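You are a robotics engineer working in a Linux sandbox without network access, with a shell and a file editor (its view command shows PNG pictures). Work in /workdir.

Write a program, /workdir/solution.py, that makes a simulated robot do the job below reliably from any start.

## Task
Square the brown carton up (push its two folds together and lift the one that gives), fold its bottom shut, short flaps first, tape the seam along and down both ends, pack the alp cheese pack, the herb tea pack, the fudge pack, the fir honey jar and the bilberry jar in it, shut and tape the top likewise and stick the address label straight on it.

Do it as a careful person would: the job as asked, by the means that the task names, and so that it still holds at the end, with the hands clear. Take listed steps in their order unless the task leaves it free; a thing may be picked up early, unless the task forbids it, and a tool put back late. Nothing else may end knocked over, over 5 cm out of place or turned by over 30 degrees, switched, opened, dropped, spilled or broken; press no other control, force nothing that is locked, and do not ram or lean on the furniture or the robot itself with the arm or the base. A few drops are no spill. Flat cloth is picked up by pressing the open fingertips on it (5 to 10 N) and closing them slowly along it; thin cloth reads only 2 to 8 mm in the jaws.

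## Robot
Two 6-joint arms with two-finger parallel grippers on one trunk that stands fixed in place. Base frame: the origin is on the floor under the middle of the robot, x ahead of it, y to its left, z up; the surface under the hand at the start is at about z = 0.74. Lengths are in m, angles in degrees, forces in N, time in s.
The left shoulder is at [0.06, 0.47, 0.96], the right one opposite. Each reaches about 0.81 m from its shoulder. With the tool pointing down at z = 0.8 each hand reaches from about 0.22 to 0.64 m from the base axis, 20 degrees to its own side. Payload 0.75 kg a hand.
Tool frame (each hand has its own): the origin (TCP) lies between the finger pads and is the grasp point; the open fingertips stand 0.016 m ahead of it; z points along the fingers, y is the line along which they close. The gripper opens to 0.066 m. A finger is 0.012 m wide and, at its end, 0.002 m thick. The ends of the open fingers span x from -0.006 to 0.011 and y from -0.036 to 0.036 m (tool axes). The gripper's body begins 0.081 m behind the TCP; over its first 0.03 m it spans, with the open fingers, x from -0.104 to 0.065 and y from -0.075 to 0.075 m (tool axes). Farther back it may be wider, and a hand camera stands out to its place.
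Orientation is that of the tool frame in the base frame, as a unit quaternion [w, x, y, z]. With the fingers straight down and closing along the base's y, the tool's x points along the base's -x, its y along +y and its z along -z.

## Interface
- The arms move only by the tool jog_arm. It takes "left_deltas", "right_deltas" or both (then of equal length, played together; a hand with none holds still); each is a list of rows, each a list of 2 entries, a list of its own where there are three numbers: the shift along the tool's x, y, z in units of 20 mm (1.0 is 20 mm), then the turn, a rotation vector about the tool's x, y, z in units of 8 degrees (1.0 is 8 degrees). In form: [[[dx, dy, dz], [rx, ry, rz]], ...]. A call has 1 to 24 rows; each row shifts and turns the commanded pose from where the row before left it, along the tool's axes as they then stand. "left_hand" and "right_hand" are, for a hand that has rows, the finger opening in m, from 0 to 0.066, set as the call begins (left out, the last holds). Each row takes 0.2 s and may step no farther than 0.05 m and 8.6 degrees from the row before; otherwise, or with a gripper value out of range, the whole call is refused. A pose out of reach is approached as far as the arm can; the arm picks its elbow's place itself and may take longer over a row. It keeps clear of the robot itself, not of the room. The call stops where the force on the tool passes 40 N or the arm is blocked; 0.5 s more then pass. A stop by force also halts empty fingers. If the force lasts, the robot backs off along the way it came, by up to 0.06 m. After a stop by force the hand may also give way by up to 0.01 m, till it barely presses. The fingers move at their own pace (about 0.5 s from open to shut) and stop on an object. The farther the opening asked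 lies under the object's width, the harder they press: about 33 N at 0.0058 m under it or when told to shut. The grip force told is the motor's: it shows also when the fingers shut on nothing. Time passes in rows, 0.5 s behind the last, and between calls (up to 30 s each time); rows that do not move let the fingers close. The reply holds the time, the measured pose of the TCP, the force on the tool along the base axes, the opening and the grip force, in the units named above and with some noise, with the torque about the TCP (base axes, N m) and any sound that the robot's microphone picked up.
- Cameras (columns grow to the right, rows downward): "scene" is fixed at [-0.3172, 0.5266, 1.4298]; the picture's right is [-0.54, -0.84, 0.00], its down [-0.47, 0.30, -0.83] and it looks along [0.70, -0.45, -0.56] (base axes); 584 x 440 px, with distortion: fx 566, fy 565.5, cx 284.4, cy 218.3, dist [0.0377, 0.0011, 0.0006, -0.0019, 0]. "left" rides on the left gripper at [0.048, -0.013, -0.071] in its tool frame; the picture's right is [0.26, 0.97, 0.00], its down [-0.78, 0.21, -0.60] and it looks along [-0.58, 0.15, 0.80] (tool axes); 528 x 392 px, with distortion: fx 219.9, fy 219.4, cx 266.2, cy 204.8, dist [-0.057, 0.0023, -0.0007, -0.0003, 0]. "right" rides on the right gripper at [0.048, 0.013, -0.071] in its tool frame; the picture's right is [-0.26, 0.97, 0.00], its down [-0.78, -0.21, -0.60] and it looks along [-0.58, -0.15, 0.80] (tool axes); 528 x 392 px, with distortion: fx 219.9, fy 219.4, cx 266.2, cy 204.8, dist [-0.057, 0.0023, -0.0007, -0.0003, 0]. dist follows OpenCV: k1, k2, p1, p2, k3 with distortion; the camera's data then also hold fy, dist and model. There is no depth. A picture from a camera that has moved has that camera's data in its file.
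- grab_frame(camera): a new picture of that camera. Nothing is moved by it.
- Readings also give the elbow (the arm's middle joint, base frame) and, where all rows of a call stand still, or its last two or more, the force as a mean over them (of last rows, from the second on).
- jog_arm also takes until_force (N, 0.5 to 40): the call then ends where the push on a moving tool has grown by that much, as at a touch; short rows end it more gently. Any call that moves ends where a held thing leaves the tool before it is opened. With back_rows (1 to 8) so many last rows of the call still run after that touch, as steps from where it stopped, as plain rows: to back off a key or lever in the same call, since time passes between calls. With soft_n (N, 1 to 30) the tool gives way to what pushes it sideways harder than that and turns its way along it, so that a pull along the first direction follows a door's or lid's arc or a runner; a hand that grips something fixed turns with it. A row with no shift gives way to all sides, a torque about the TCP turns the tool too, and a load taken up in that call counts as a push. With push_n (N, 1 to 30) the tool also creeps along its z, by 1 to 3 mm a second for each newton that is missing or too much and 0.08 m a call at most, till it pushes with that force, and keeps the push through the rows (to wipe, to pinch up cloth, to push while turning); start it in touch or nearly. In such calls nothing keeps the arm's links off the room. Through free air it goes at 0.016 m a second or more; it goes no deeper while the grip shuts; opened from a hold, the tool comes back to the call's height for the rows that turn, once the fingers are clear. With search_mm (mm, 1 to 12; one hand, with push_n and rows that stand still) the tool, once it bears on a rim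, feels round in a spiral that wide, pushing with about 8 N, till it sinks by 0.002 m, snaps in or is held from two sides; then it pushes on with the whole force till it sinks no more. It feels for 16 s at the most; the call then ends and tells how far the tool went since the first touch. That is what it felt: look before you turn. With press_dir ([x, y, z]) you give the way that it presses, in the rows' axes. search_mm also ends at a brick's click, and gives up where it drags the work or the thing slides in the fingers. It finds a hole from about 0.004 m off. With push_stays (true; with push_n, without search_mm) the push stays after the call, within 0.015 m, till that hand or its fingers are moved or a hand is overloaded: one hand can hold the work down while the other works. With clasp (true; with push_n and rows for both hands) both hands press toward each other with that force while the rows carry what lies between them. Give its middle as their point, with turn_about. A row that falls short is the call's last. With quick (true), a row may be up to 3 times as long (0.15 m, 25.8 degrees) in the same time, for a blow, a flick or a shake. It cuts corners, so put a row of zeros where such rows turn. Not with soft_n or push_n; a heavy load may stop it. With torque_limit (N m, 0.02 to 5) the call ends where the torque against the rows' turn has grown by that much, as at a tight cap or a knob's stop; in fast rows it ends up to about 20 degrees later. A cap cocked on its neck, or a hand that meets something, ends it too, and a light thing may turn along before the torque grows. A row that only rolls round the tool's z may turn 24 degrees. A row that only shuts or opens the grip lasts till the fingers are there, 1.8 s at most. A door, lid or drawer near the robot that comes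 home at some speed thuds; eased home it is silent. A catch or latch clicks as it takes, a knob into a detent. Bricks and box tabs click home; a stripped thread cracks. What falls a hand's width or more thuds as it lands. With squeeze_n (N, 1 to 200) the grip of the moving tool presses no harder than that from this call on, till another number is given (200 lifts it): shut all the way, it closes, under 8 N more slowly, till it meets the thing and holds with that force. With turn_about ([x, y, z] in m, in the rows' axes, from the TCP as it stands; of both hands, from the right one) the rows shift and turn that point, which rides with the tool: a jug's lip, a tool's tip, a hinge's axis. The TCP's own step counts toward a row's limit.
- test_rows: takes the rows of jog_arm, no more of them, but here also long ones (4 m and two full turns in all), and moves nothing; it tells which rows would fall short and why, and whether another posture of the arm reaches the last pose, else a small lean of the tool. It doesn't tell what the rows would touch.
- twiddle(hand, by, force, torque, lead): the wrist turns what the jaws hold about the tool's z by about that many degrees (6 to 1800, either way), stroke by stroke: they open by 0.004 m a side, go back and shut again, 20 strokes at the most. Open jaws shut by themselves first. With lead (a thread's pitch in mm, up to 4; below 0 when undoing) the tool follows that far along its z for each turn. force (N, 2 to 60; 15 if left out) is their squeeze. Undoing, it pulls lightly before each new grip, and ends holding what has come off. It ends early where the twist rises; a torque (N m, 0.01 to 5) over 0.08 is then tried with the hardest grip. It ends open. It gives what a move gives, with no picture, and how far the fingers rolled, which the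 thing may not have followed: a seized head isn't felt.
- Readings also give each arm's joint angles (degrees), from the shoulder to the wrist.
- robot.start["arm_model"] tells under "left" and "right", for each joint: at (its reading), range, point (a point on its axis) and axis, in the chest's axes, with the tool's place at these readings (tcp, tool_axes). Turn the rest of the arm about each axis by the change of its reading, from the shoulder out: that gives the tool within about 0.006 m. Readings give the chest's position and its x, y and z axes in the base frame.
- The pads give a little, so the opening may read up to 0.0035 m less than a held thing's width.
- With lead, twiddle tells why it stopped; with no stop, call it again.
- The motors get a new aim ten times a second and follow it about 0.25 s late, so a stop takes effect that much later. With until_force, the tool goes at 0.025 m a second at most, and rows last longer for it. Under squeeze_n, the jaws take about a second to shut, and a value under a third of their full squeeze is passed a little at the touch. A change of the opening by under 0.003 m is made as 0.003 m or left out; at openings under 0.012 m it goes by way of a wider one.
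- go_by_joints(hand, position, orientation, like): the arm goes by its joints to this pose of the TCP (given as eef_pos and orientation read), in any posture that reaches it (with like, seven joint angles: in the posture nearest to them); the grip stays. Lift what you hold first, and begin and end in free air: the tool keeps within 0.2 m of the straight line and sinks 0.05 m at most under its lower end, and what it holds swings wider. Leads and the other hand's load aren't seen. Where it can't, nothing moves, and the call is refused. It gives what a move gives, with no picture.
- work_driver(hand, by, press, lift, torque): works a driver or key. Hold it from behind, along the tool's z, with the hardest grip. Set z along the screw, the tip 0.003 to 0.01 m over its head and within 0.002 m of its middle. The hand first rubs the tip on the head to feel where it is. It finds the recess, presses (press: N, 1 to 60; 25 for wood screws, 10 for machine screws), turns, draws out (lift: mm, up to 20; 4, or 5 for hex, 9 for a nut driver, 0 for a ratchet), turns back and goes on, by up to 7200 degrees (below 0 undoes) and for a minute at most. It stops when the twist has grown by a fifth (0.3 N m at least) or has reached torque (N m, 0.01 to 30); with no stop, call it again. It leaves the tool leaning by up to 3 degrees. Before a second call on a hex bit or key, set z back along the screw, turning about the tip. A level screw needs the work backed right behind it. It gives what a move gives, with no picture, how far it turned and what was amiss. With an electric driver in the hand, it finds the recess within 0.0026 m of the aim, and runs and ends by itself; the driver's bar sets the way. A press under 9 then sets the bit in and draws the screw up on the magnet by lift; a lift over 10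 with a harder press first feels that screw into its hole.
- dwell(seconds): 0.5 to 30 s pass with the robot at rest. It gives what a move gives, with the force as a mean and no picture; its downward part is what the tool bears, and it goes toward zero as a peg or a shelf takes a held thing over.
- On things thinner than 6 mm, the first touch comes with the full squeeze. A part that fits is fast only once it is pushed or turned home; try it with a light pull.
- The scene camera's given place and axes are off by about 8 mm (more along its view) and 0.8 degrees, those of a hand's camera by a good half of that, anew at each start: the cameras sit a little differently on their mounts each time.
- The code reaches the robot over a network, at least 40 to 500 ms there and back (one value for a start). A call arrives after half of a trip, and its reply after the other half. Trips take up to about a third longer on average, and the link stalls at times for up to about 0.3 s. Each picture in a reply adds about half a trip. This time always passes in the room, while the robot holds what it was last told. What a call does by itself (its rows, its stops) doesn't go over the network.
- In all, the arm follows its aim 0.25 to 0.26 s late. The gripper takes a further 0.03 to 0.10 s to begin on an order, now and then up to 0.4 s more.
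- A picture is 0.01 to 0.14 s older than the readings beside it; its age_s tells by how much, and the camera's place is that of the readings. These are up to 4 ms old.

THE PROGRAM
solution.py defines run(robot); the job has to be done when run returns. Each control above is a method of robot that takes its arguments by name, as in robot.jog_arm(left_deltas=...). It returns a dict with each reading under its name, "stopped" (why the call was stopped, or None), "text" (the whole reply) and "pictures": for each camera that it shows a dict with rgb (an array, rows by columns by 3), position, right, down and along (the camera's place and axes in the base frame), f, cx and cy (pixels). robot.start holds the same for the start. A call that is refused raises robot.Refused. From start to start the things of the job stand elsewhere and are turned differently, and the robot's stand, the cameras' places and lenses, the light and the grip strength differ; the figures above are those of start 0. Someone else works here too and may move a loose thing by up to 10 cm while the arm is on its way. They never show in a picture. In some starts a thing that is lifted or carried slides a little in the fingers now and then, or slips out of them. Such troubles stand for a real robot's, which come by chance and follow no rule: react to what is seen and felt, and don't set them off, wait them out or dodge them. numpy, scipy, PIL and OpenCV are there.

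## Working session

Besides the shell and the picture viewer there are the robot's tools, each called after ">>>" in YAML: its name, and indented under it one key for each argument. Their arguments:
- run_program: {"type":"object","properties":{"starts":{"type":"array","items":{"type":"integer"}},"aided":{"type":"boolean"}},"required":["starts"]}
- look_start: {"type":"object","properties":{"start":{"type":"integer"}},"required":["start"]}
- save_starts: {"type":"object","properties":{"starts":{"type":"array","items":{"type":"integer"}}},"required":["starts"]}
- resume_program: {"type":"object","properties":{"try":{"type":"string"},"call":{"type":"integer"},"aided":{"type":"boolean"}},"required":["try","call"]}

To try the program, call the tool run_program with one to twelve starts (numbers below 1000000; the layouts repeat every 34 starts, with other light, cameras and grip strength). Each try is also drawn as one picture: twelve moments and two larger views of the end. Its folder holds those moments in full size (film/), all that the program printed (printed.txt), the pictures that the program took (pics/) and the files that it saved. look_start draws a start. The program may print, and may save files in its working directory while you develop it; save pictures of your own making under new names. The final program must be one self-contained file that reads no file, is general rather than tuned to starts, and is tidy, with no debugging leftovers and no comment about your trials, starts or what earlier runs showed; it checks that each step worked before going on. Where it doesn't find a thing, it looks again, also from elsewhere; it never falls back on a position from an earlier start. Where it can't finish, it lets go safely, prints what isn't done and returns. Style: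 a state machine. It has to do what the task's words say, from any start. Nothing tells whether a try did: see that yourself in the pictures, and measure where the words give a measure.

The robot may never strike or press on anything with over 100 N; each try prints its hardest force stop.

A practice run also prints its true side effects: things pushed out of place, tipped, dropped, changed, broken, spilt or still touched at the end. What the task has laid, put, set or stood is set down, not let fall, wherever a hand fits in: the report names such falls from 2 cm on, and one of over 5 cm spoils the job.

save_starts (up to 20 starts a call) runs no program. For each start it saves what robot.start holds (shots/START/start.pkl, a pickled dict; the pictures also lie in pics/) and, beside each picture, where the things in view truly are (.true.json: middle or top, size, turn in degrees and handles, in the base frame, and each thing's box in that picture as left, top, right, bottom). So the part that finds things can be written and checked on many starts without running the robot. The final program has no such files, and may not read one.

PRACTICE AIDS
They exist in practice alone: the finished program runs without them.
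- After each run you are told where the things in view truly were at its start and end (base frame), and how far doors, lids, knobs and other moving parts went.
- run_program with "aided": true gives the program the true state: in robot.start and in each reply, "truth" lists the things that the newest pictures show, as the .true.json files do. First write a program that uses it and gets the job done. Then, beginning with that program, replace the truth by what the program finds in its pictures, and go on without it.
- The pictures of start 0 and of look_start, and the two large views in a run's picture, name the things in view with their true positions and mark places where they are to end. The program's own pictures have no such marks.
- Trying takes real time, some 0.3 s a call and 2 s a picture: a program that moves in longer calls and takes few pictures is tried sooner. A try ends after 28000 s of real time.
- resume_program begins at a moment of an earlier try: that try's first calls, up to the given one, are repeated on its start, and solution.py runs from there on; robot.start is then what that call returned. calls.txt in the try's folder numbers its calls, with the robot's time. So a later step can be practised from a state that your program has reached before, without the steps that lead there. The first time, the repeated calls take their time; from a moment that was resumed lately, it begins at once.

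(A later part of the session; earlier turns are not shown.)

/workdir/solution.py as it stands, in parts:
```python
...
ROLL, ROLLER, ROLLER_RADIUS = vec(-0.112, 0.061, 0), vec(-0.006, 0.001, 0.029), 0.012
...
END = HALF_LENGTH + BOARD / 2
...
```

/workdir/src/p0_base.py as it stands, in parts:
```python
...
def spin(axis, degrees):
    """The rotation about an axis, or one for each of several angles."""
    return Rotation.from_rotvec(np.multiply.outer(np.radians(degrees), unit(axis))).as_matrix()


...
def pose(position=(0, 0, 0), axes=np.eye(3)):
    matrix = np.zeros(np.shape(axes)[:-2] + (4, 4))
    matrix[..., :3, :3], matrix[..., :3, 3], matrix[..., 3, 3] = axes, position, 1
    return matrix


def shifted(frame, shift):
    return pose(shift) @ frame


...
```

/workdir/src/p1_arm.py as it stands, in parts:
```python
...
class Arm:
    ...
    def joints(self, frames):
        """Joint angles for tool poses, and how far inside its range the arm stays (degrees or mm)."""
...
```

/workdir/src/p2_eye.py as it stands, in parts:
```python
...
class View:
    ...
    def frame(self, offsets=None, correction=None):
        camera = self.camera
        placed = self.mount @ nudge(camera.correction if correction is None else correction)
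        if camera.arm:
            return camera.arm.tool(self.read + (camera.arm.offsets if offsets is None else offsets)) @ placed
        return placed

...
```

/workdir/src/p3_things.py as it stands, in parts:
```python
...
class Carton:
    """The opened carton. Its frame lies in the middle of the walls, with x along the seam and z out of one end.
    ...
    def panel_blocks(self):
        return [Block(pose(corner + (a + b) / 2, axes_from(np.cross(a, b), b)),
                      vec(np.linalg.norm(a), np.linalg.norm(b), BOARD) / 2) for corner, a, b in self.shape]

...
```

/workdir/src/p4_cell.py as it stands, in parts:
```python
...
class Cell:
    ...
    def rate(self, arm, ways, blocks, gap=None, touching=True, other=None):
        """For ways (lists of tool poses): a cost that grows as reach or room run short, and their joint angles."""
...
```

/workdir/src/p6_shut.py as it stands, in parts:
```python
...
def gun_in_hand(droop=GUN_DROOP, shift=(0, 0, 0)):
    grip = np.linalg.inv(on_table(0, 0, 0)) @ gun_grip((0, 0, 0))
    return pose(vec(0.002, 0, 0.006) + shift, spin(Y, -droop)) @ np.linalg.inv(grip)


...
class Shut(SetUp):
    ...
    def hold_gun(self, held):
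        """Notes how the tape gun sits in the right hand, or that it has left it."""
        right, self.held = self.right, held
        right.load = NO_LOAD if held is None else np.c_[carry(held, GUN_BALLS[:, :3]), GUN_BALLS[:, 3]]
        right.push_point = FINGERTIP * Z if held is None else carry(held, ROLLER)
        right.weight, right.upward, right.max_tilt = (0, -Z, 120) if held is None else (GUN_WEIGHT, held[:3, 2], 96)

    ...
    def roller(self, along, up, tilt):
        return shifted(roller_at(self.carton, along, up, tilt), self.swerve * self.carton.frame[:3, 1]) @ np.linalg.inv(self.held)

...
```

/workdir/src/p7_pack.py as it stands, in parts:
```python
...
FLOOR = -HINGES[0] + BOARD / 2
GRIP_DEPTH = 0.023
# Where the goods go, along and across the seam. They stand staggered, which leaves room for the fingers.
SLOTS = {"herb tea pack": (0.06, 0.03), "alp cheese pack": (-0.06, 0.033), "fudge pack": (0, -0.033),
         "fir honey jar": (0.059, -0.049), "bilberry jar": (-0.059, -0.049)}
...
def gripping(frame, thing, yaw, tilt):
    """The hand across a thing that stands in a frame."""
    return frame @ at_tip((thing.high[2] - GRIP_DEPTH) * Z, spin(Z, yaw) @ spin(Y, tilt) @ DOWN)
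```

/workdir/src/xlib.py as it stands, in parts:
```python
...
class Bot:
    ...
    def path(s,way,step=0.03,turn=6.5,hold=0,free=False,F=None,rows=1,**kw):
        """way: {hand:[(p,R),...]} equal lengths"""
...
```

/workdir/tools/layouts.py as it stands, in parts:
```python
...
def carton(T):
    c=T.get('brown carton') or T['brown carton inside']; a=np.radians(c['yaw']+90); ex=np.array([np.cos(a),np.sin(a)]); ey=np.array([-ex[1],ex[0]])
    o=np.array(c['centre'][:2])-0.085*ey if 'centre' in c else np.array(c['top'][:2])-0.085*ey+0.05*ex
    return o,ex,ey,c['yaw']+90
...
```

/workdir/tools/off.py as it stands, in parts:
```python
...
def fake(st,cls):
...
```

```bash
cd /workdir; sed -i 's/GRIP_DEPTH = 0.023/GRIP_DEPTH = 0.019/' src/p7_pack.py; cat > tmp/t7.py <<'EOF'
import sys; sys.path.insert(0,'/workdir/tools')
from off import *
j=fake(4,Shut); j.loose=[]; r,l=j.right,j.left; j.hold_gun(gun_in_hand(49)); wall=END+ROLLER_RADIUS; j.flat=None
for z in 0.798,:
  for az in 148,155,162:
    print('z',z,'az',az)
    for x in 0.35,0.39,0.42:
        row=[]
        for y in -0.03,0,0.03,0.06:
            j.carton=Carton(pose((x,y,z),spin(Z,az)),90,np.full(4,-50.))
            m=[round(r.joints(j.roller(*s))[1]) for s in ((-wall-0.04,-0.02,0),(-wall,-0.06,-3),(wall,0,63),(wall,-0.06,63),(wall+0.02,0.05,25))]
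            t=f'{min(m[:2]):3d} {min(m[2:]):3d}'
            if z<0.8:
                for side in 1,-1:
                    cs=[]
                    for g in j.goods:
                        u,v=SLOTS[g.name]; F=j.carton.frame@pose((u,v*side,FLOOR),spin(Z,90))
                        yaws=(0,180) if 'pack' in g.name else range(0,360,15)
                        ways=[[shifted(gripping(F,g,yaw,tilt),h*Z) for h in (0.13,0.05,0)] for yaw in yaws for tilt in range(-32,33,8)]
                        cs.append(j.rate(l,ways,j.carton.panel_blocks[:8],gap=0.058)[0].min())
                    t+=' ['+''.join('%x'%min(15,int(c*2)) if c<99 else '-' for c in cs)+']'
            row.append(t)
        print('  x',x,' | '.join(row))
EOF
python3 tmp/t7.py
```

```text
z 0.798 az 148
  x 0.35  31   8 [1-201] [1-000] |  31 -10 [1-000] [1-000] |  32 -38 [13000] [14000] |  33 -67 [12000] [12000]
  x 0.39  36  10 [1-404] [1-001] |  35  -1 [1-101] [1-000] |  31 -31 [1-000] [1-000] |  19 -60 [13000] [14000]
  x 0.42  32  11 [1--05] [1--02] |  25   2 [1-402] [1-000] |  11 -27 [1-000] [1-000] |  -4 -56 [1-000] [1-000]
z 0.798 az 155
  x 0.35  38  19 [1-201] [1-000] |  36  13 [16000] [1-000] |  32   5 [13000] [13000] |  22 -18 [12000] [12000]
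  x 0.39  31  21 [1-405] [1-000] |  21  15 [1-101] [1-000] |   7   8 [16000] [1-000] |  -8 -10 [13000] [14000]
  x 0.42  10  22 [1-406] [1-201] |  -3  16 [1-404] [1-000] | -17   9 [1-001] [1-000] | -31  -5 [16000] [1-000]
z 0.798 az 162
  x 0.35  33  28 [1-202] [1-000] |  25  23 [15000] [16000] |  10  18 [13000] [12000] |  -6  11 [12000] [12000]
  x 0.39   7  30 [1-305] [1-000] |  -6  25 [1-101] [1-000] | -21  20 [15000] [1-000] | -36  14 [13000] [13000]
  x 0.42 -18  31 [1-40-] [1-101] | -31  26 [1-304] [1-000] | -45  21 [1-101] [1-000] | -60  15 [15000] [1-000]
```

```bash
cd /workdir; ls; ls src exp tools; wc -l src/*.py; cat src/p0_base.py src/p1_arm.py
```

```text
exp
pics
runs
shots
solution.py
src
start0
tmp
tools
exp:
d1.py
e1.py
e10.py
e11.py
e11b.py
e12.py
e13.py
e14.py
e15.py
e16.py
e17.py
e18.py
e19.py
e2.py
e20.py
e21.py
e22.py
e23.py
e24.py
e25.py
e3.py
e4.py
e5.py
e6.py
e7.py
e8.py
e9.py
e9b.py
e9c.py
e9d.py
j.py
q1.py
r.py
s1.py
tapelib.py

src:
dev.py
p0_base.py
p1_arm.py
p2_eye.py
p3_things.py
p4_cell.py
p5_setup.py
p6_shut.py
p7_pack.py
p9_job.py
xlib.py

tools:
calls.py
dry.py
dry2.py
ed.py
last.sh
layouts.py
log.sh
mk.sh
montage.py
off.py
short.txt
v.py
    98 src/dev.py
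   113 src/p0_base.py
   367 src/p1_arm.py
   328 src/p2_eye.py
   237 src/p3_things.py
   234 src/p4_cell.py
   319 src/p5_setup.py
   223 src/p6_shut.py
    28 src/p7_pack.py
    14 src/p9_job.py
   241 src/xlib.py
  2202 total
"""Sets up a carton, packs it, tapes it shut and labels it, with two arms and their cameras.

Lengths are in m, angles in degrees, forces in N. Poses are 4 x 4 matrices in the base frame.
"""
import itertools
from dataclasses import dataclass, field, replace

import cv2
import numpy as np
from scipy.ndimage import map_coordinates
from scipy.spatial.transform import Rotation

X, Y, Z = np.eye(3)
TABLE = 0.74


class Trouble(Exception):
    """A step did not go as it should."""


# ---------------------------------------------------------------- geometry

def vec(*values):
    return np.array(values, float)


def unit(v):
    return v / np.linalg.norm(v, axis=-1, keepdims=True)


def sin(degrees):
    return np.sin(np.radians(degrees))


def cos(degrees):
    return np.cos(np.radians(degrees))


def wrap(degrees, period=360):
    return (degrees + period / 2) % period - period / 2


def azimuth(v):
    return np.degrees(np.arctan2(v[..., 1], v[..., 0]))


def heading(degrees):
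    return vec(cos(degrees), sin(degrees), 0)


def spin(axis, degrees):
    """The rotation about an axis, or one for each of several angles."""
    return Rotation.from_rotvec(np.multiply.outer(np.radians(degrees), unit(axis))).as_matrix()


def rotation(rotation_vector):
    return Rotation.from_rotvec(rotation_vector, degrees=True).as_matrix()


def turn_between(a, b):
    """The rotation vector from pose a to pose b, in the axes of a."""
    relative = np.swapaxes(a[..., :3, :3], -1, -2) @ b[..., :3, :3]
    return Rotation.from_matrix(relative).as_rotvec(degrees=True)


def axes_from(z, y):
    """Axes with the given z, and y as near to the given one as it can be."""
    z = unit(z)
    y = unit(y - z * (y @ z))
    return np.column_stack([np.cross(y, z), y, z])


def pose(position=(0, 0, 0), axes=np.eye(3)):
    matrix = np.zeros(np.shape(axes)[:-2] + (4, 4))
    matrix[..., :3, :3], matrix[..., :3, 3], matrix[..., 3, 3] = axes, position, 1
    return matrix


def shifted(frame, shift):
    return pose(shift) @ frame


def carry(frame, points):
    """Points given in a frame, in that frame's parent."""
    return np.asarray(points, float) @ frame[:3, :3].T + frame[:3, 3]


def within(frame, points):
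    """Points given in a frame's parent, in that frame."""
    return (np.asarray(points, float) - frame[:3, 3]) @ frame[:3, :3]


def between(a, b, shares):
    """The poses at these shares of the straight way from a to b."""
    shares = np.asarray(shares, float)[:, None]
    return pose(a[:3, 3] + shares * (b[:3, 3] - a[:3, 3]), a[:3, :3] @ rotation(shares * turn_between(a, b)))


@dataclass
class Block:
    """A cuboid that the arms have to keep clear of."""
    frame: np.ndarray
    half: np.ndarray

    @classmethod
    def spanning(cls, low, high, frame=np.eye(4)):
        low, high = vec(*low), vec(*high)
        return cls(frame @ pose((low + high) / 2), (high - low) / 2)

    def distance(self, points):
        beyond = np.abs(within(self.frame, points)) - self.half
        return np.linalg.norm(np.maximum(beyond, 0), axis=-1) + np.minimum(beyond.max(-1), 0)


# ---------------------------------------------------------------- the arms

UPPER_ARM, FOREARM, HAND, ELBOW_BEND = 0.30594, 0.3, 0.2, 11.31
WRIST_REACH = 0.601
# The wrist stays bent to one side, because rows can't pass through its straight position.
JOINT_LOW = vec(-168, -98, 8, -168, 10, -168)
JOINT_HIGH = vec(168, 66, 172, 168, 121, 168)
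JOINT_LEVER = np.radians(vec(0.5, 0.5, 0.4, 0.2, 0.2, 0.12))
JOINT_FRICTION = vec(0.1, 0.95, 0.48, 0.15, 0.15, 0.1)
JOINT_STIFFNESS = vec(160, 170, 150, 70, 45, 6)
FINGERTIP = 0.016
OPEN = 0.066
DOWN = axes_from(-Z, Y)
FINGER_RINGS = vec(0.001, 0.011, 0.023, 0.038, 0.055, 0.075)
TIP_BALLS = 12
HAND_BALLS = np.array([(0, y, -0.092, 0.02) for y in (-0.058, -0.03, 0, 0.03, 0.058)]
                      + [(0.05, y, -0.086, 0.017) for y in (-0.012, 0.012)]
                      + [(-0.082, 0, -0.12, 0.03), (-0.04, 0, -0.125, 0.026)]
                      + [(0, 0, z, 0.036) for z in (-0.128, -0.165, -0.2)])
NO_LOAD = np.zeros((0, 4))
ROBOT_BLOCKS = [Block.spanning((-0.3, -0.64, 0.6), (0.18, 0.64, 0.83)),
                Block.spanning((-0.26, -0.06, 0.8), (-0.14, 0.06, 1.8))]


def at_tip(point, axes):
    """The tool pose with the fingertips at a point."""
    return pose(point - FINGERTIP * axes[:, 2], axes)


def leaning(degrees, toward):
    """Tool axes, pointing down but for a lean toward an azimuth, the jaws closing in the plane of the lean."""
    return spin(Z, toward + 90) @ spin(X, degrees) @ DOWN


def rolled(frame):
    """The same grip with the two fingers swapped."""
    return frame @ pose(axes=spin(Z, 180))


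class Arm:
    """One arm: its kinematics, its shape and what it was last told."""

    def __init__(self, name):
        self.name = name
        self.mirror = -1 if name == "left" else 1
        self.shoulder = vec(0.06, -0.47 * self.mirror, 0.96)
        self.offsets = np.zeros(6)      # true joint angles less their readings
        self.read = np.zeros(6)         # the joint angles that the motors report
        self.aim = np.zeros(6)          # the true joint angles wanted
        self.sent = np.zeros(6)         # the command that is to bring them about
        self.drift = np.zeros(6)        # the way that each joint last moved
        self.push = np.zeros(3)         # the force that the hand is to exert
        self.push_point = FINGERTIP * Z
        self.gap = OPEN
        self.load = NO_LOAD             # balls round what it holds, in the tool frame
        self.weight = 0.0
        self.upward, self.max_tilt = -Z, 120    # a direction in the tool frame, and how far it may tip on the way

    def chain(self, q):
        """The elbow, the wrist, and the axes of the base, the forearm and the tool."""
        base = spin(Z, self.mirror * q[..., 0])
        elbow = self.shoulder + UPPER_ARM * (base @ spin(Y, q[..., 1] + ELBOW_BEND))[..., 2]
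        fore = base @ spin(Y, q[..., 1] + q[..., 2])
        tool = fore @ spin(Z, self.mirror * q[..., 3]) @ spin(Y, q[..., 4]) @ spin(Z, self.mirror * q[..., 5])
        return elbow, elbow + FOREARM * fore[..., 2], base, fore, tool

    def tool(self, q):
        _, wrist, _, _, axes = self.chain(q)
        return pose(wrist + HAND * axes[..., 2], axes)

    def joints(self, frames):
        """Joint angles for tool poses, and how far inside its range the arm stays (degrees or mm)."""
        frames = np.asarray(frames)
        span = frames[..., :3, 3] - HAND * frames[..., :3, 2] - self.shoulder
        reach = np.linalg.norm(span, axis=-1)
        fold = np.degrees(np.arccos(np.clip(
            (reach ** 2 - UPPER_ARM ** 2 - FOREARM ** 2) / (2 * UPPER_ARM * FOREARM), -1, 1)))
        upper = np.degrees(np.arccos(span[..., 2] / reach)
                           - np.arctan2(FOREARM * sin(fold), UPPER_ARM + FOREARM * cos(fold)))
        m = np.swapaxes(spin(Z, azimuth(span)) @ spin(Y, upper + fold), -1, -2) @ frames[..., :3, :3]
        q = np.stack([self.mirror * azimuth(span), upper - ELBOW_BEND, fold + ELBOW_BEND,
                      self.mirror * azimuth(m[..., :, 2]), np.degrees(np.arccos(np.clip(m[..., 2, 2], -1, 1))),
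                      self.mirror * np.degrees(np.arctan2(m[..., 2, 1], -m[..., 2, 0]))], -1)
        return q, np.minimum(np.minimum(q - JOINT_LOW, JOINT_HIGH - q).min(-1), 1000 * (WRIST_REACH - reach))

    def give(self, q, force):
        """How far the joints yield when the hand exerts a force."""
        elbow, wrist, base, fore, tool = self.chain(q)
        point = wrist + tool @ (HAND * Z + self.push_point)
        axes = [self.mirror * Z, base[:, 1], base[:, 1], self.mirror * fore[:, 2],
                (fore @ spin(Z, self.mirror * q[3]))[:, 1], self.mirror * tool[:, 2]]
        pivots = np.array([self.shoulder, self.shoulder, elbow, wrist, wrist, wrist])
        return np.degrees(np.cross(axes, point - pivots) @ force / JOINT_STIFFNESS)

    def hand_balls(self, gap, load):
        """Balls (x, y, z, radius) that fill the hand and its load, in the tool frame, fingertips first."""
        radius = np.minimum(0.001 + 0.195 * FINGER_RINGS, 0.012)
        width = np.minimum(0.006 + 0.39 * FINGER_RINGS, 0.03) - radius
        fingers = [(a * w, b * (gap / 2 + r), FINGERTIP - d, r)
                   for d, r, w in zip(FINGER_RINGS, radius, width) for a in (-1, 1) for b in (-1, 1)]
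        return np.vstack([fingers, HAND_BALLS, load])

    def balls(self, q, gap=None, load=None):
        """Centres and radii of balls that fill the arm, for each row of joint angles. The upper arm's come last."""
        hand = self.hand_balls(self.gap if gap is None else gap, self.load if load is None else load)
        elbow, wrist, _, _, tool = self.chain(np.atleast_2d(q))
        centres = [wrist[:, None] + (hand[:, :3] + HAND * Z) @ np.swapaxes(tool, 1, 2),
                   wrist[:, None] + vec(0.15, 0.3, 0.45, 0.6, 0.8)[:, None] * (elbow - wrist)[:, None],
                   elbow[:, None] + vec(0, 0.25, 0.5, 0.75, 1)[:, None] * (self.shoulder - elbow)[:, None],
                   np.broadcast_to(self.shoulder - 0.08 * Z, (len(tool), 1, 3))]
        return np.concatenate(centres, 1), np.r_[hand[:, 3], [0.038] * 5, 0.055, 0.045, 0.045, 0.045, 0.07, 0.09]

    def apart(self, q, other, gap=None):
        """The room left to the balls of the other arm, for each row of joint angles."""
        centres, radii = self.balls(q, gap)
        distances = np.linalg.norm(centres[:, :, None] - other[0][:, None], axis=-1)
        return (distances - radii[:, None] - other[1]).min((1, 2)) - 0.008

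    def clearance(self, q, blocks, other=None, gap=None, touching=False):
        """The least room round the arm for each row of joint angles.

        other holds the balls of the other arm. With touching, the fingertips and the load don't count.
        """
        centres, radii = self.balls(q, gap)
        moving = np.arange(len(radii) - 6)
        if touching:
            moving = np.r_[TIP_BALLS:len(moving) - 5 - len(self.load), moving[-5:]]
        points, sizes = centres[:, moving], radii[moving]
        room = [(block.distance(points) - sizes).min(1) for block in blocks + ROBOT_BLOCKS]
        room.append((points[..., 2] - TABLE - sizes).min(1))
        own = np.linalg.norm(points[:, :-5, None] - centres[:, None, -5:], axis=-1)
        room.append((own - sizes[:-5, None] - radii[-5:]).min((1, 2)))
        if other is not None:
            room.append(self.apart(q, other, gap))
        return np.min(room, 0)

    @property
    def where(self):
        """The tool's pose as measured."""
        return self.tool(self.read + self.offsets)

    @property
    def target(self):
        return self.tool(self.aim)

    @property
    def tip(self):
        return carry(self.where, FINGERTIP * Z)


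def joint_line(points, spacing):
    """Evenly spaced joint angles along a chain of joint angles, both ends included."""
    points = np.array(points)
    along = np.r_[0, np.cumsum(np.linalg.norm(np.diff(points, axis=0) * JOINT_LEVER, axis=1) + 1e-9)]
    marks = np.linspace(0, along[-1], int(along[-1] / spacing) + 2)
    return np.column_stack([np.interp(marks, along, joint) for joint in points.T])


def find_route(arm, goal, blocks, other, gap):
    """A chain of joint angles from the arm's aim to a goal that keeps clear of everything, or None."""
    ends = np.array([arm.aim, goal])
    end_room = arm.clearance(ends, blocks, other, gap) - 0.003
    rng = np.random.default_rng(0)

    def clear(a, b):
        line = joint_line([a, b], 0.015)
        from_ends = np.linalg.norm((line[:, None] - ends) * JOINT_LEVER, axis=-1)
        wanted = np.minimum((end_room + 0.12 * from_ends).min(1), 0.022)
        return (np.all(arm.tool(line)[:, 2, :3] @ arm.upward > cos(arm.max_tilt))
                and np.all(arm.clearance(line, blocks, other, gap) > wanted))

    def length(chain):
        return np.linalg.norm(np.diff(chain, axis=0) * JOINT_LEVER, axis=1).sum()

    def shortened(chain):
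        for _ in range(60):
            marks = joint_line(chain, 0.03)
            i, j = np.sort(rng.choice(len(marks), 2, replace=False))
            along = np.array([length(chain[:k + 1]) for k in range(len(chain))]) / length(chain) * (len(marks) - 1)
            shorter = np.vstack([chain[along < i], marks[[i, j]], chain[along > j + 1e-6]])
            if length(shorter) < length(chain) - 0.01 and clear(marks[i], marks[j]):
                chain = shorter
        return chain

    if clear(*ends):
        return ends
    trees = [[ends[:1]], [ends[1:]]]
    for k in range(1200):
        grown, opposite = trees[k % 2], trees[1 - k % 2]
        if k < 12:
            sample = arm.joints(shifted(arm.tool(ends[k % 2]), 0.04 * (1 + k // 2) * Z))[0]
        else:
            sample = ends[0] + rng.uniform(-0.2, 1.2, 6) * (ends[1] - ends[0]) + rng.normal(0, 30, 6)
        sample = np.clip(sample, JOINT_LOW + 3, JOINT_HIGH - 3)
        branch = min(grown, key=lambda chain: length([chain[-1], sample]))
        node = branch[-1] + (sample - branch[-1]) * min(1, rng.uniform(0.04, 0.3) / length([branch[-1], sample]))
        if not clear(branch[-1], node):
            continue
        grown.append(np.vstack([branch, node]))
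        for meeting in sorted(opposite, key=lambda chain: length([chain[-1], node]))[:2]:
            if clear(node, meeting[-1]):
                chain = np.vstack([grown[-1], meeting[::-1]])
                return shortened(chain[::-1] if k % 2 else chain)
    return None


class Body:
    """Moves the two arms and keeps their readings."""

    def __init__(self, robot):
        self.robot = robot
        self.left, self.right = self.arms = Arm("left"), Arm("right")
        self.sounds = []
        self.note(robot.start)
        for arm in self.arms:
            self.adopt(arm)

    def other(self, arm):
        return self.right if arm is self.left else self.left

    def note(self, reply):
        self.reply = reply
        if reply.get("heard"):
            self.sounds.append(str(reply["heard"]))
        for arm in self.arms:
            w, x, y, z = reply[arm.name + "_orientation"]
            frame = pose(reply[arm.name + "_eef_pos"], Rotation.from_quat([x, y, z, w]).as_matrix())
            arm.read = arm.joints(frame)[0]

    @staticmethod
    def adopt(arm):
        """Takes the measured pose as the commanded one, as the robot does after a stop."""
        arm.sent, arm.aim = arm.read.copy(), arm.read + arm.offsets
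        arm.drift, arm.push = np.zeros(6), np.zeros(3)

    def opening(self, arm):
        return self.reply[arm.name + "_finger_gap"]

    def force(self, arm):
        return vec(*self.reply[arm.name + "_contact_force"])

    def play(self, tracks, rest=1, push=None, gaps=None, **options):
        """Follows rows of joint angles, leading the soft joints by their friction and by the push wanted."""
        count = len(next(iter(tracks.values())))
        states = {}
        for arm, track in tracks.items():
            force = vec(*(push or {}).get(arm, arm.push))
            aim, drift, rows = arm.aim, arm.drift, [np.r_[arm.sent, arm.aim, arm.drift, arm.push]]
            for k, q in enumerate(track, 1):
                now = arm.push + (force - arm.push) * k / count
                drift, aim = np.clip(drift + (q - aim) / 0.15, -1, 1), q
                rows.append(np.r_[q - arm.offsets + JOINT_FRICTION * drift + arm.give(q, now + arm.weight * Z), q, drift, now])
            states[arm] = np.array(rows)
        parts = np.ones(count)
        for arm, rows in states.items():
            frames = arm.tool(rows[:, :6])
            parts = np.maximum.reduce([parts, np.linalg.norm(np.diff(frames[:, :3, 3], axis=0), axis=1) / 0.042,
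                                       np.linalg.norm(turn_between(frames[:-1], frames[1:]), axis=1) / 7.8])
        marks = np.r_[0, np.concatenate([k + np.arange(1, n + 1) / n for k, n in enumerate(np.ceil(parts))]),
                      [count] * rest]
        for arm, rows in states.items():
            states[arm] = np.column_stack([np.interp(marks, np.arange(count + 1), column) for column in rows.T])
        for arm, gap in (gaps or {}).items():
            options[arm.name + "_hand"] = arm.gap = float(gap)
        for first in range(0, len(marks) - 1, 24):
            self.send({arm: rows[first:first + 25] for arm, rows in states.items()}, options)

    def send(self, states, options):
        deltas = {}
        for arm, rows in states.items():
            frames = arm.tool(rows[:, :6])
            shifts = np.einsum("nij,ni->nj", frames[:-1, :3, :3], np.diff(frames[:, :3, 3], axis=0))
            turns = turn_between(frames[:-1], frames[1:])
            deltas[arm.name + "_deltas"] = np.stack([shifts / 0.02, turns / 8], 1).tolist()
            arm.sent, arm.aim, arm.drift, arm.push = np.split(rows[-1], [6, 12, 18])
        self.note(self.robot.jog_arm(**deltas, **options))
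        short = any("out of reach" in key for key in self.reply)
        if short or self.reply["stopped"]:
            for arm in states:
                self.adopt(arm)
            raise Trouble("a pose was out of reach" if short else f"the arm stopped: {self.reply['stopped']}")

    def move(self, ways, step=0.025, turn=6.0, rows=1, **options):
        """Goes in straight lines through one or more tool poses for each arm, the arms in step."""
        ways = {arm: np.concatenate([[arm.target], np.reshape(way, (-1, 4, 4))]) for arm, way in ways.items()}
        counts = rows
        for way in ways.values():
            counts = np.maximum(counts, np.maximum(np.linalg.norm(np.diff(way[:, :3, 3], axis=0), axis=1) / step,
                                                   np.linalg.norm(turn_between(way[:-1], way[1:]), axis=1) / turn))
        counts = np.ceil(counts - 1e-6)
        tracks = {}
        for arm, way in ways.items():
            frames = np.concatenate([between(a, b, np.arange(1, n + 1) / n) for a, b, n in zip(way, way[1:], counts)])
            tracks[arm], margins = arm.joints(frames)
            jumps = np.abs(np.diff(np.vstack([arm.aim, tracks[arm]]), axis=0))
            if margins.min() < min(-3, arm.joints(way[0])[1] - 1) or jumps.max() > 60:
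                raise Trouble(f"the {arm.name} arm can't follow its way")
        self.play(tracks, **options)

    def stay(self, *arms, **options):
        self.move({arm: arm.target for arm in arms}, **options)

    def grip(self, arm, gap, **options):
        self.stay(arm, gaps={arm: gap}, rest=4, **options)

    def feel(self, directions, limit, stride=0.004):
        """Moves hands on till each meets something, and leaves them just touching. Tells how far each went."""
        def resistance(arm):
            return (1500 * (arm.target - arm.where)[:3, 3] - self.force(arm)) @ directions[arm]

        starts = {arm: arm.target for arm in directions}
        idle = {arm: np.clip(resistance(arm), 0, 7) for arm in directions}
        for _ in range(int(limit / stride) + 3):
            free = [arm for arm in directions if resistance(arm) < idle[arm] + 12]
            if not free:
                break
            self.move({arm: shifted(arm.target, stride * directions[arm]) for arm in free})
        else:
            raise Trouble("a hand did not meet what it felt for")
        gone = {arm: ((arm.where - starts[arm])[:3, 3] @ way) * way for arm, way in directions.items()}
        self.move({arm: shifted(starts[arm], gone[arm]) for arm in directions}, rest=0)
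        return gone

    def settle(self, *arms):
        """In free air, learns how far each arm sags under its command, to make up for it from now on."""
        for arm in arms:
            arm.sent = arm.sent + 0.7 * np.clip(arm.read + arm.offsets - arm.aim, -3, 3)

    def trim(self, *arms, tolerance=0.0015):
        """In free air, moves the hands on till they are measured where they were told to go."""
        for _ in range(2):
            goals = {arm: arm.target for arm in arms if np.linalg.norm(
                carry(arm.where, arm.push_point) - carry(arm.target, arm.push_point)) > tolerance}
            for arm in goals:
                error = np.clip(arm.read + arm.offsets - arm.aim, -4, 4)
                arm.aim, arm.sent = arm.aim + error, arm.sent + error
            if goals:
                self.move(goals, rest=1)

    def travel(self, goals, blocks, gaps=None):
        """Takes the arms to tool poses (or joint angles) by routes that keep clear of the blocks and each other."""
        goals = {arm: goal if goal.ndim == 1 else arm.joints(goal)[0] for arm, goal in goals.items()}
        gaps = gaps or {}
        if any(arm.joints(arm.tool(q))[1] < -3 or q[2] < 16 for arm, q in goals.items()):
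            raise Trouble("a goal is out of reach")
        for order in itertools.permutations(goals):
            routes, standing = {}, {arm: arm.aim for arm in self.arms}
            for arm in order:
                other = self.other(arm)
                route = find_route(arm, goals[arm], blocks, other.balls(standing[other]), gaps.get(arm))
                if route is None:
                    break
                routes[arm], standing[arm] = route, goals[arm]
            else:
                break
        else:
            raise Trouble("no clear route")
        lines = {arm: joint_line(route, 0.035) for arm, route in routes.items()}
        count = max(map(len, lines.values()))
        even = {arm: line[np.minimum(np.arange(count), len(line) - 1)] for arm, line in lines.items()}
        together = len(even) == 1 or self.left.apart(even[self.left], self.right.balls(even[self.right])).min() > 0.025
        for batch in [even] if together else [{arm: line} for arm, line in lines.items()]:
            self.play({arm: line[1:] for arm, line in batch.items()}, rest=2,
                      push={arm: np.zeros(3) for arm in batch}, gaps={arm: gaps[arm] for arm in batch if arm in gaps})
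            self.settle(*batch)
```

```bash
cd /workdir; cat src/p2_eye.py
```

```text
# ---------------------------------------------------------------- seeing

# Colours as ranges of log(R/G), log(B/G) and log(G), each measured from the colour of the table.
COLOURS = {
    "table": ((-0.1, -0.1, -1.5), (0.11, 0.1, 0.8)),
    "card": ((0.3, -2.5, -1.6), (1.25, 0.05, 1.2)),
    "yellow": ((0.12, -3, -1.2), (0.6, -0.3, 1.5)),
    "red": ((0.52, -0.16, -2), (3, 0.5, 1)),
    "orange": ((0.53, -3, -2), (3, -0.17, 1)),
    "green": ((-1, -1, -1.5), (0.1, -0.08, 1)),
    "white": ((0.1, 0, 0.08), (0.42, 0.45, 2)),
}


class Camera:
    def __init__(self, name, arm=None):
        self.name, self.arm = name, arm
        self.correction = np.zeros(6)       # how it sits off its given place: a shift and a rotation vector
        self.table_colour = np.zeros(3)


def nudge(error):
    return pose(error[:3], rotation(error[3:]))


class View:
    """An undistorted picture, where it was taken from, and which parts of it the arms hide."""

    def __init__(self, camera, picture, arms, gaps):
        self.camera = camera
        self.focus = vec(picture["f"], picture.get("fy", picture["f"]))
        self.centre = vec(picture["cx"], picture["cy"])
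        matrix = np.eye(3)
        matrix[[0, 1], [0, 1]], matrix[:2, 2] = self.focus, self.centre
        self.rgb = cv2.undistort(np.ascontiguousarray(picture["rgb"]), matrix, vec(*picture.get("dist", [0] * 5)))
        self.mount = pose(picture["position"], Rotation.from_matrix(
            np.column_stack([picture["right"], picture["down"], picture["along"]])).as_matrix())
        if camera.arm:
            self.read = camera.arm.read
            self.mount = np.linalg.inv(camera.arm.tool(self.read)) @ self.mount
        hidden = cv2.dilate((self.rgb.max(2) == 0).astype(np.uint8), np.ones((3, 3)))
        for arm, gap in zip(arms, gaps):
            self.blank_out(hidden, arm, gap)
        self.open = (hidden == 0).astype(np.float32)
        self.maps = {}

    def blank_out(self, hidden, arm, gap):
        if arm is self.camera.arm:
            for side in (-1, 1):
                outline = [(a * width, side * (gap / 2 + y), z) for z, width, thick in FINGER_OUTLINE
                           for a in (-1, 1) for y in (-0.003, thick)]
                local = within(self.mount, outline)
                local[:, 2] = np.maximum(local[:, 2], 0.004)
                cv2.fillConvexPoly(hidden, cv2.convexHull(self.pixels(local).astype(np.int32)), 1)
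            return
        centres, radii = arm.balls(arm.read + arm.offsets, gap, NO_LOAD)
        for point, radius in zip(within(self.frame(), centres[0]), radii + 0.012):
            if point[2] > 0.03:
                size = self.focus[0] * radius * np.linalg.norm(point) / point[2] ** 2
                cv2.circle(hidden, self.pixels(point).astype(int).tolist(), int(min(size, 300)), 1, -1)

    def frame(self, offsets=None, correction=None):
        camera = self.camera
        placed = self.mount @ nudge(camera.correction if correction is None else correction)
        if camera.arm:
            return camera.arm.tool(self.read + (camera.arm.offsets if offsets is None else offsets)) @ placed
        return placed

    def pixels(self, local):
        return local[..., :2] / np.maximum(local[..., 2:], 1e-3) * self.focus + self.centre

    def rays(self, pixels):
        return np.column_stack([(pixels - self.centre) / self.focus, np.ones(len(pixels))])

    @staticmethod
    def sample(image, pixels):
        return map_coordinates(image, [pixels[..., 1], pixels[..., 0]], order=1)

    def tones(self):
        logs = np.log(cv2.GaussianBlur(self.rgb.astype(np.float32), (0, 0), 0.7) + 4)
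        red, green, blue = np.moveaxis(logs, 2, 0)
        return np.dstack([red - green, blue - green, green]) - self.camera.table_colour.astype(np.float32)

    def likeness(self, colour):
        """How well each pixel fits a named colour, from 0 to 1."""
        if colour == "anything" and colour not in self.maps:
            self.maps[colour] = cv2.morphologyEx(1 - self.likeness("table"), cv2.MORPH_CLOSE, np.ones((5, 5)))
        if colour not in self.maps:
            low, high = np.array(COLOURS[colour], np.float32)
            tones = self.tones()
            inside = np.minimum(tones - low, high - tones) / np.array([0.12, 0.12, 0.3], np.float32)
            self.maps[colour] = np.clip(inside.min(2) + 0.5, 0, 1)
        return self.maps[colour]

    def seen(self, colour, points):
        """The likeness at points in the room, and whether each of them is in plain view."""
        local = within(self.frame(), points)
        pixels = self.pixels(local)
        return self.sample(self.likeness(colour), pixels), (self.sample(self.open, pixels) > 0.9) & (local[..., 2] > 0.03)


FINGER_OUTLINE = [(0.019, 0.011, 0.005), (-0.04, 0.032, 0.028), (-0.058, 0.034, 0.03)]


def balance(camera, views):
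    """Learns the colour of the table in a camera's pictures, against which all other colours are judged."""
    camera.table_colour = np.zeros(3)
    tones = np.concatenate([view.tones()[view.open > 0][::7] for view in views if view.camera is camera])
    camera.table_colour = np.median(tones[(tones[:, 0] + tones[:, 1] < -0.28) & (tones[:, 2] > 3.7)], 0)


# A shape is an array of parallelograms, each given by a corner and the two sides that leave it.

def placed(frame, shape):
    moved = shape @ frame[:3, :3].T
    moved[:, 0] += frame[:3, 3]
    return moved


def plate(low, high):
    """A level rectangle at the height of high."""
    return np.array([[(low[0], low[1], high[2]), (high[0] - low[0], 0, 0), (0, high[1] - low[1], 0)]], float)


def cuboid(low, high):
    low, sides = vec(*low), np.diag(vec(*high) - low)
    return np.array([(low + far * sides[k], sides[k - 1], sides[k - 2]) for k in range(3) for far in (0, 1)])


def disc(x, y, z, radius):
    rim = np.array([(x, y, z) + radius * 1.013 * heading(a) for a in np.arange(17) * 22.5])
    return np.array([(rim[k], rim[k + 1] - rim[k], rim[k + 9] - rim[k]) for k in range(8)])


def cylinder(radius, low, high):
    rim = np.array([radius * 1.013 * heading(a) + low * Z for a in np.arange(17) * 22.5])
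    return np.concatenate([disc(0, 0, high, radius), [(a, b - a, (high - low) * Z) for a, b in zip(rim, rim[1:])]])


def first_hit(shape, rays):
    """The depth at which each ray from the origin first meets a shape."""
    corner, a, b = shape[:, 0], shape[:, 1], shape[:, 2]
    normal = np.cross(a, b)
    scale = (normal * normal).sum(1, keepdims=True)
    depth = (corner * normal).sum(1) / (rays @ normal.T + 1e-15)
    hit = depth > 0
    for dual in np.cross(b, normal) / scale, np.cross(normal, a) / scale:
        hit &= np.abs(depth * (rays @ dual.T) - (corner * dual).sum(1) - 0.5) <= 0.5
    return np.where(hit, depth, np.inf).min(1)


def rim_marks(shape, spacing):
    """Marks along the sides of all faces: the face, and the weights of its corner and sides for place and way."""
    faces, places, ways = [], [], []
    for face, sides in enumerate(np.linalg.norm(shape[:, 1:], axis=2)):
        for k, far in itertools.product((0, 1), (0, 1)):
            count = int(sides[k] / spacing) + 1
            weights = np.ones((count, 3))
            weights[:, 1 + k], weights[:, 2 - k] = (np.arange(count) + 0.5) / count, far
            faces += [face] * count
            places.append(weights)
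            ways += [np.eye(3)[1 + k]] * count
    return np.array(faces), np.vstack(places), np.array(ways)


def edges_in_sight(view, frame, shape, marks, hiders=(), creases=False):
    """The marks on a shape's outline (and creases): their numbers, their places before the camera, their
    outward normals in the picture, and which of them are on the outline."""
    faces, places, ways = marks
    shape = placed(np.linalg.inv(frame), shape)
    local = np.einsum("nk,nkj->nj", places, shape[faces])
    pixels = view.pixels(local)
    way = view.pixels(local + 0.001 * unit(np.einsum("nk,nkj->nj", ways, shape[faces]))) - pixels
    index = np.flatnonzero((local[:, 2] > 0.04)
                           & (np.linalg.norm(way, axis=1) > 0.0003 * view.focus[0] / np.abs(local[:, 2])))
    depth, pixels, normals = local[index, 2], pixels[index], unit(way[index])[:, ::-1] * (1, -1)
    ahead, behind = (np.isfinite(first_hit(shape, view.rays(pixels + k * normals))) for k in (0.7, -0.7))
    normals[ahead] *= -1
    outline = ahead != behind
    keep = outline & np.isinf(first_hit(shape, view.rays(pixels + 3.5 * normals)))
    if creases:
        keep |= ahead & behind & (first_hit(shape, view.rays(pixels)) > depth - 0.008)
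    if len(hiders):
        nearer = [first_hit(placed(np.linalg.inv(frame), hiders), view.rays(pixels + k * normals)) for k in (-3, 3)]
        keep &= np.minimum(*nearer) > depth
    return index[keep], local[index[keep]], normals[keep], outline[keep]


def outline_score(views, colour, shape, shifts):
    """For each of several shifts of a shape, how well the colour lies inside its outline and not outside."""
    score = 0
    for view in views:
        frame = view.frame()
        _, local, normals, _ = edges_in_sight(view, frame, shape, rim_marks(shape, 0.025))
        points, outward = carry(frame, local) + shifts[:, None], normals @ frame[:3, :2].T
        (inner, inner_clear), (outer, outer_clear) = (view.seen(colour, points + k * outward) for k in (-0.012, 0.012))
        score = score + ((1.3 * inner - outer - 0.3) * inner_clear * outer_clear).sum(1)
    return score


def brightness_steps(view, shape, marks):
    """How much the brightness changes, as a logarithm, at each of the marks in plain view."""
    _, local, normals, _ = edges_in_sight(view, view.frame(), shape, marks, creases=True)
    lines = view.pixels(local)[:, None] + np.arange(-3, 4)[:, None] * normals[:, None]
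    levels = view.sample(np.log(view.rgb.sum(2) + 30.0), lines)[(view.sample(view.open, lines) > 0.9).all(1)]
    return np.abs(levels[:, 2:] - levels[:, :-2]).max(1, initial=0)


def find_edges(view, frame, shape, marks, colour, reach, hiders, creases):
    """Pairs the marks in view with edges in a picture.

    Returns their numbers, their normals, how far out each one's edge lies, the trust in that, and which are outline.
    """
    index, local, normals, outline = edges_in_sight(view, frame, shape, marks, hiders, creases)
    keep = view.sample(view.open, view.pixels(local)) > 0.9
    index, depth, pixels, normals, outline = (a[keep] for a in (index, local[:, 2], view.pixels(local), normals, outline))
    if not len(index):
        return index, normals, np.zeros(0), np.zeros(0), outline
    span = int(np.clip(reach * view.focus[0] / np.median(depth), 3, 45))
    steps = np.arange(-span - 3, span + 4)
    lines = pixels[:, None] + steps[:, None] * normals[:, None]
    like, clear = view.sample(view.likeness(colour), lines), view.sample(view.open, lines) > 0.9
    rgb = np.stack([view.sample(view.rgb[..., k].astype(np.float32), lines) for k in range(3)], -1) + 10
    slope = np.linalg.norm(rgb[:, 2:] - rgb[:, :-2], axis=2) / np.linalg.norm(rgb[:, 1:-1], axis=2)
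    inner, outer = (like[:, :-6] + like[:, 1:-5]) / 2, (like[:, 5:-1] + like[:, 6:]) / 2
    strength = np.minimum(slope[:, 2:-2] / 0.15, 1)
    trust = np.where(outline[:, None], np.maximum(inner - outer, 0) * np.sqrt(strength), 0.6 * strength * inner * outer)
    trust *= clear[:, :-6] & clear[:, 6:] & (slope[:, 2:-2] >= np.maximum(slope[:, 1:-3], slope[:, 3:-1]))
    best = np.argmax(trust * (1 - 0.5 * (steps[3:-3] / span) ** 2) * (1 + slope[:, 2:-2]), 1)
    rows = np.arange(len(index))
    before, peak, after = (slope[rows, best + k] for k in (1, 2, 3))
    offsets = steps[best + 3] + np.clip(0.5 * (after - before) / (2 * peak - before - after + 1e-6), -0.5, 0.5)
    return index, normals, offsets, np.where(trust[rows, best] > 0.25, trust[rows, best], 0), outline


@dataclass
class Fit:
    values: np.ndarray
    spread: np.ndarray      # the standard deviation of each value
    support: float          # the share of the outline in view that lies on an edge
    marks: int              # how many marks of the outline are in view


SLACK = vec(0.002, 0.002, 0.002, 0.35, 0.35, 0.35)


def fit(views, model, colour, start, spread, reach=0.03, spacing=0.008, hiders=(), creases=False, place=None):
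    """Finds the values for which the shape model(values) best matches the edges in some views.

    start and spread are what is known beforehand, and reach is how far off the shape may be at first.
    place(view, values) gives the cameras' poses where those are sought too. Each view may also slip a little.
    """
    values, spread = vec(*start), vec(*spread)
    slips = np.zeros((len(views), 6))
    marks = faces, places, _ = rim_marks(model(values), spacing)
    for span in np.r_[np.geomspace(reach, 0.003, 3 + int(reach / 0.008)), 0.003]:
        trials = values + np.vstack([np.zeros(len(values)), np.diag(spread * 0.01)])
        shapes = np.array([model(trial) for trial in trials])
        stiffness, pull = np.eye(len(values)), (start - values) / spread
        found, outline_marks, updates = 0, 0, []
        for view, slip in zip(views, slips):
            frames = np.array([place(view, trial) for trial in trials] if place else [view.frame()]) @ nudge(slip)
            index, normals, offsets, trust, outline = find_edges(view, frames[0], shapes[0], marks, colour, span,
                                                                 hiders, creases and span < 0.012)
            points = np.einsum("nk,tnkj->tnj", places[index], shapes[:, faces[index]])
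            local = (points - frames[:, None, :3, 3]) @ frames[:, :3, :3]
            local = np.concatenate([local, [within(nudge(step), local[0]) for step in np.diag(SLACK * 0.01)]])
            pixels = view.pixels(local)
            slopes = ((pixels[1:] - pixels[0]) * normals).sum(2) / 0.01
            tolerance = np.maximum(0.4 * span * view.focus[0] / local[0, :, 2], 0.8)
            weights = trust / (1 + (offsets / tolerance) ** 2) ** 2 / (2 * tolerance ** 2)
            normal, right = (slopes * weights) @ slopes.T, (slopes * weights) @ offsets
            own = np.linalg.inv(normal[-6:, -6:] + np.eye(6))
            coupling, own_pull = normal[:-6, -6:], right[-6:] - slip / SLACK
            stiffness += normal[:-6, :-6] - coupling @ own @ coupling.T
            pull += right[:-6] - coupling @ own @ own_pull
            updates.append((own, coupling, own_pull))
            found += (outline & (trust > 0) & (np.abs(offsets) < 2)).sum()
            outline_marks += outline.sum()
        step = np.linalg.solve(stiffness, pull)
        values = values + step * spread
        slips += [own @ (own_pull - step @ coupling) * SLACK for own, coupling, own_pull in updates]
    return Fit(values, np.sqrt(np.diag(np.linalg.inv(stiffness))) * spread, found / (outline_marks + 10), outline_marks)


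CELL = 0.005
GRID = np.stack(np.meshgrid(np.arange(0.05, 0.86, CELL), np.arange(-0.8, 0.8, CELL), 0, indexing="ij"), -1)[:, :, 0]
EVERYWHERE = np.ones(GRID.shape[:2], bool)


def plan_view(views, colour, height, region=EVERYWHERE):
    """The likeness to a colour over cells of a level grid, as all views that see each cell agree on it."""
    points = GRID[region] + height * Z
    total, count = 0, 0
    for view in views:
        like, clear = view.seen(colour, points)
        weight = clear * unit(points - view.frame()[:3, 3])[:, 2] ** 4
        total, count = total + weight * like, count + weight
    plan = np.zeros(region.shape, np.float32)
    plan[region] = total / (count + 0.02)
    return plan


def spot(views, colour, outline, shape, yaws, border, region=EVERYWHERE):
    """Where a shape's footprint best covers a colour with none of it around: x, y, yaw and a score up to 1."""
    corners = shape[:, None, 0] + vec((0, 0), (1, 0), (1, 1), (0, 1)) @ shape[:, 1:]
    size = int((np.linalg.norm(corners[..., :2], axis=-1).max() + border) / CELL) + 1
    cells = cv2.dilate(np.uint8(region), np.ones((2 * size + 1,) * 2)) > 0
    tinted, solid = (plan_view(views, name, TABLE + shape[:, 0, 2].max(), cells) for name in (colour, outline))
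    like = np.minimum(cv2.dilate(tinted, np.ones((5, 5))), solid)
    best = np.zeros(4)
    for yaw in yaws:
        inside = np.zeros((2 * size + 1,) * 2, np.uint8)
        for face in (corners @ spin(Z, yaw).T)[..., 1::-1] / CELL + size:
            cv2.fillConvexPoly(inside, np.round(face).astype(np.int32), 1)
        around = cv2.dilate(inside, np.ones((3, 3)), iterations=int(border / CELL)) - inside
        kernel = (inside / inside.sum() - around / around.sum()).astype(np.float32)
        score = cv2.filter2D(like, -1, kernel, borderType=cv2.BORDER_CONSTANT) * region
        cell = np.unravel_index(score.argmax(), score.shape)
        if score[cell] > best[3]:
            best = vec(*GRID[cell][:2], yaw, score[cell])
    return best


def on_table(x, y, yaw):
    return pose((x, y, TABLE), spin(Z, yaw))
```

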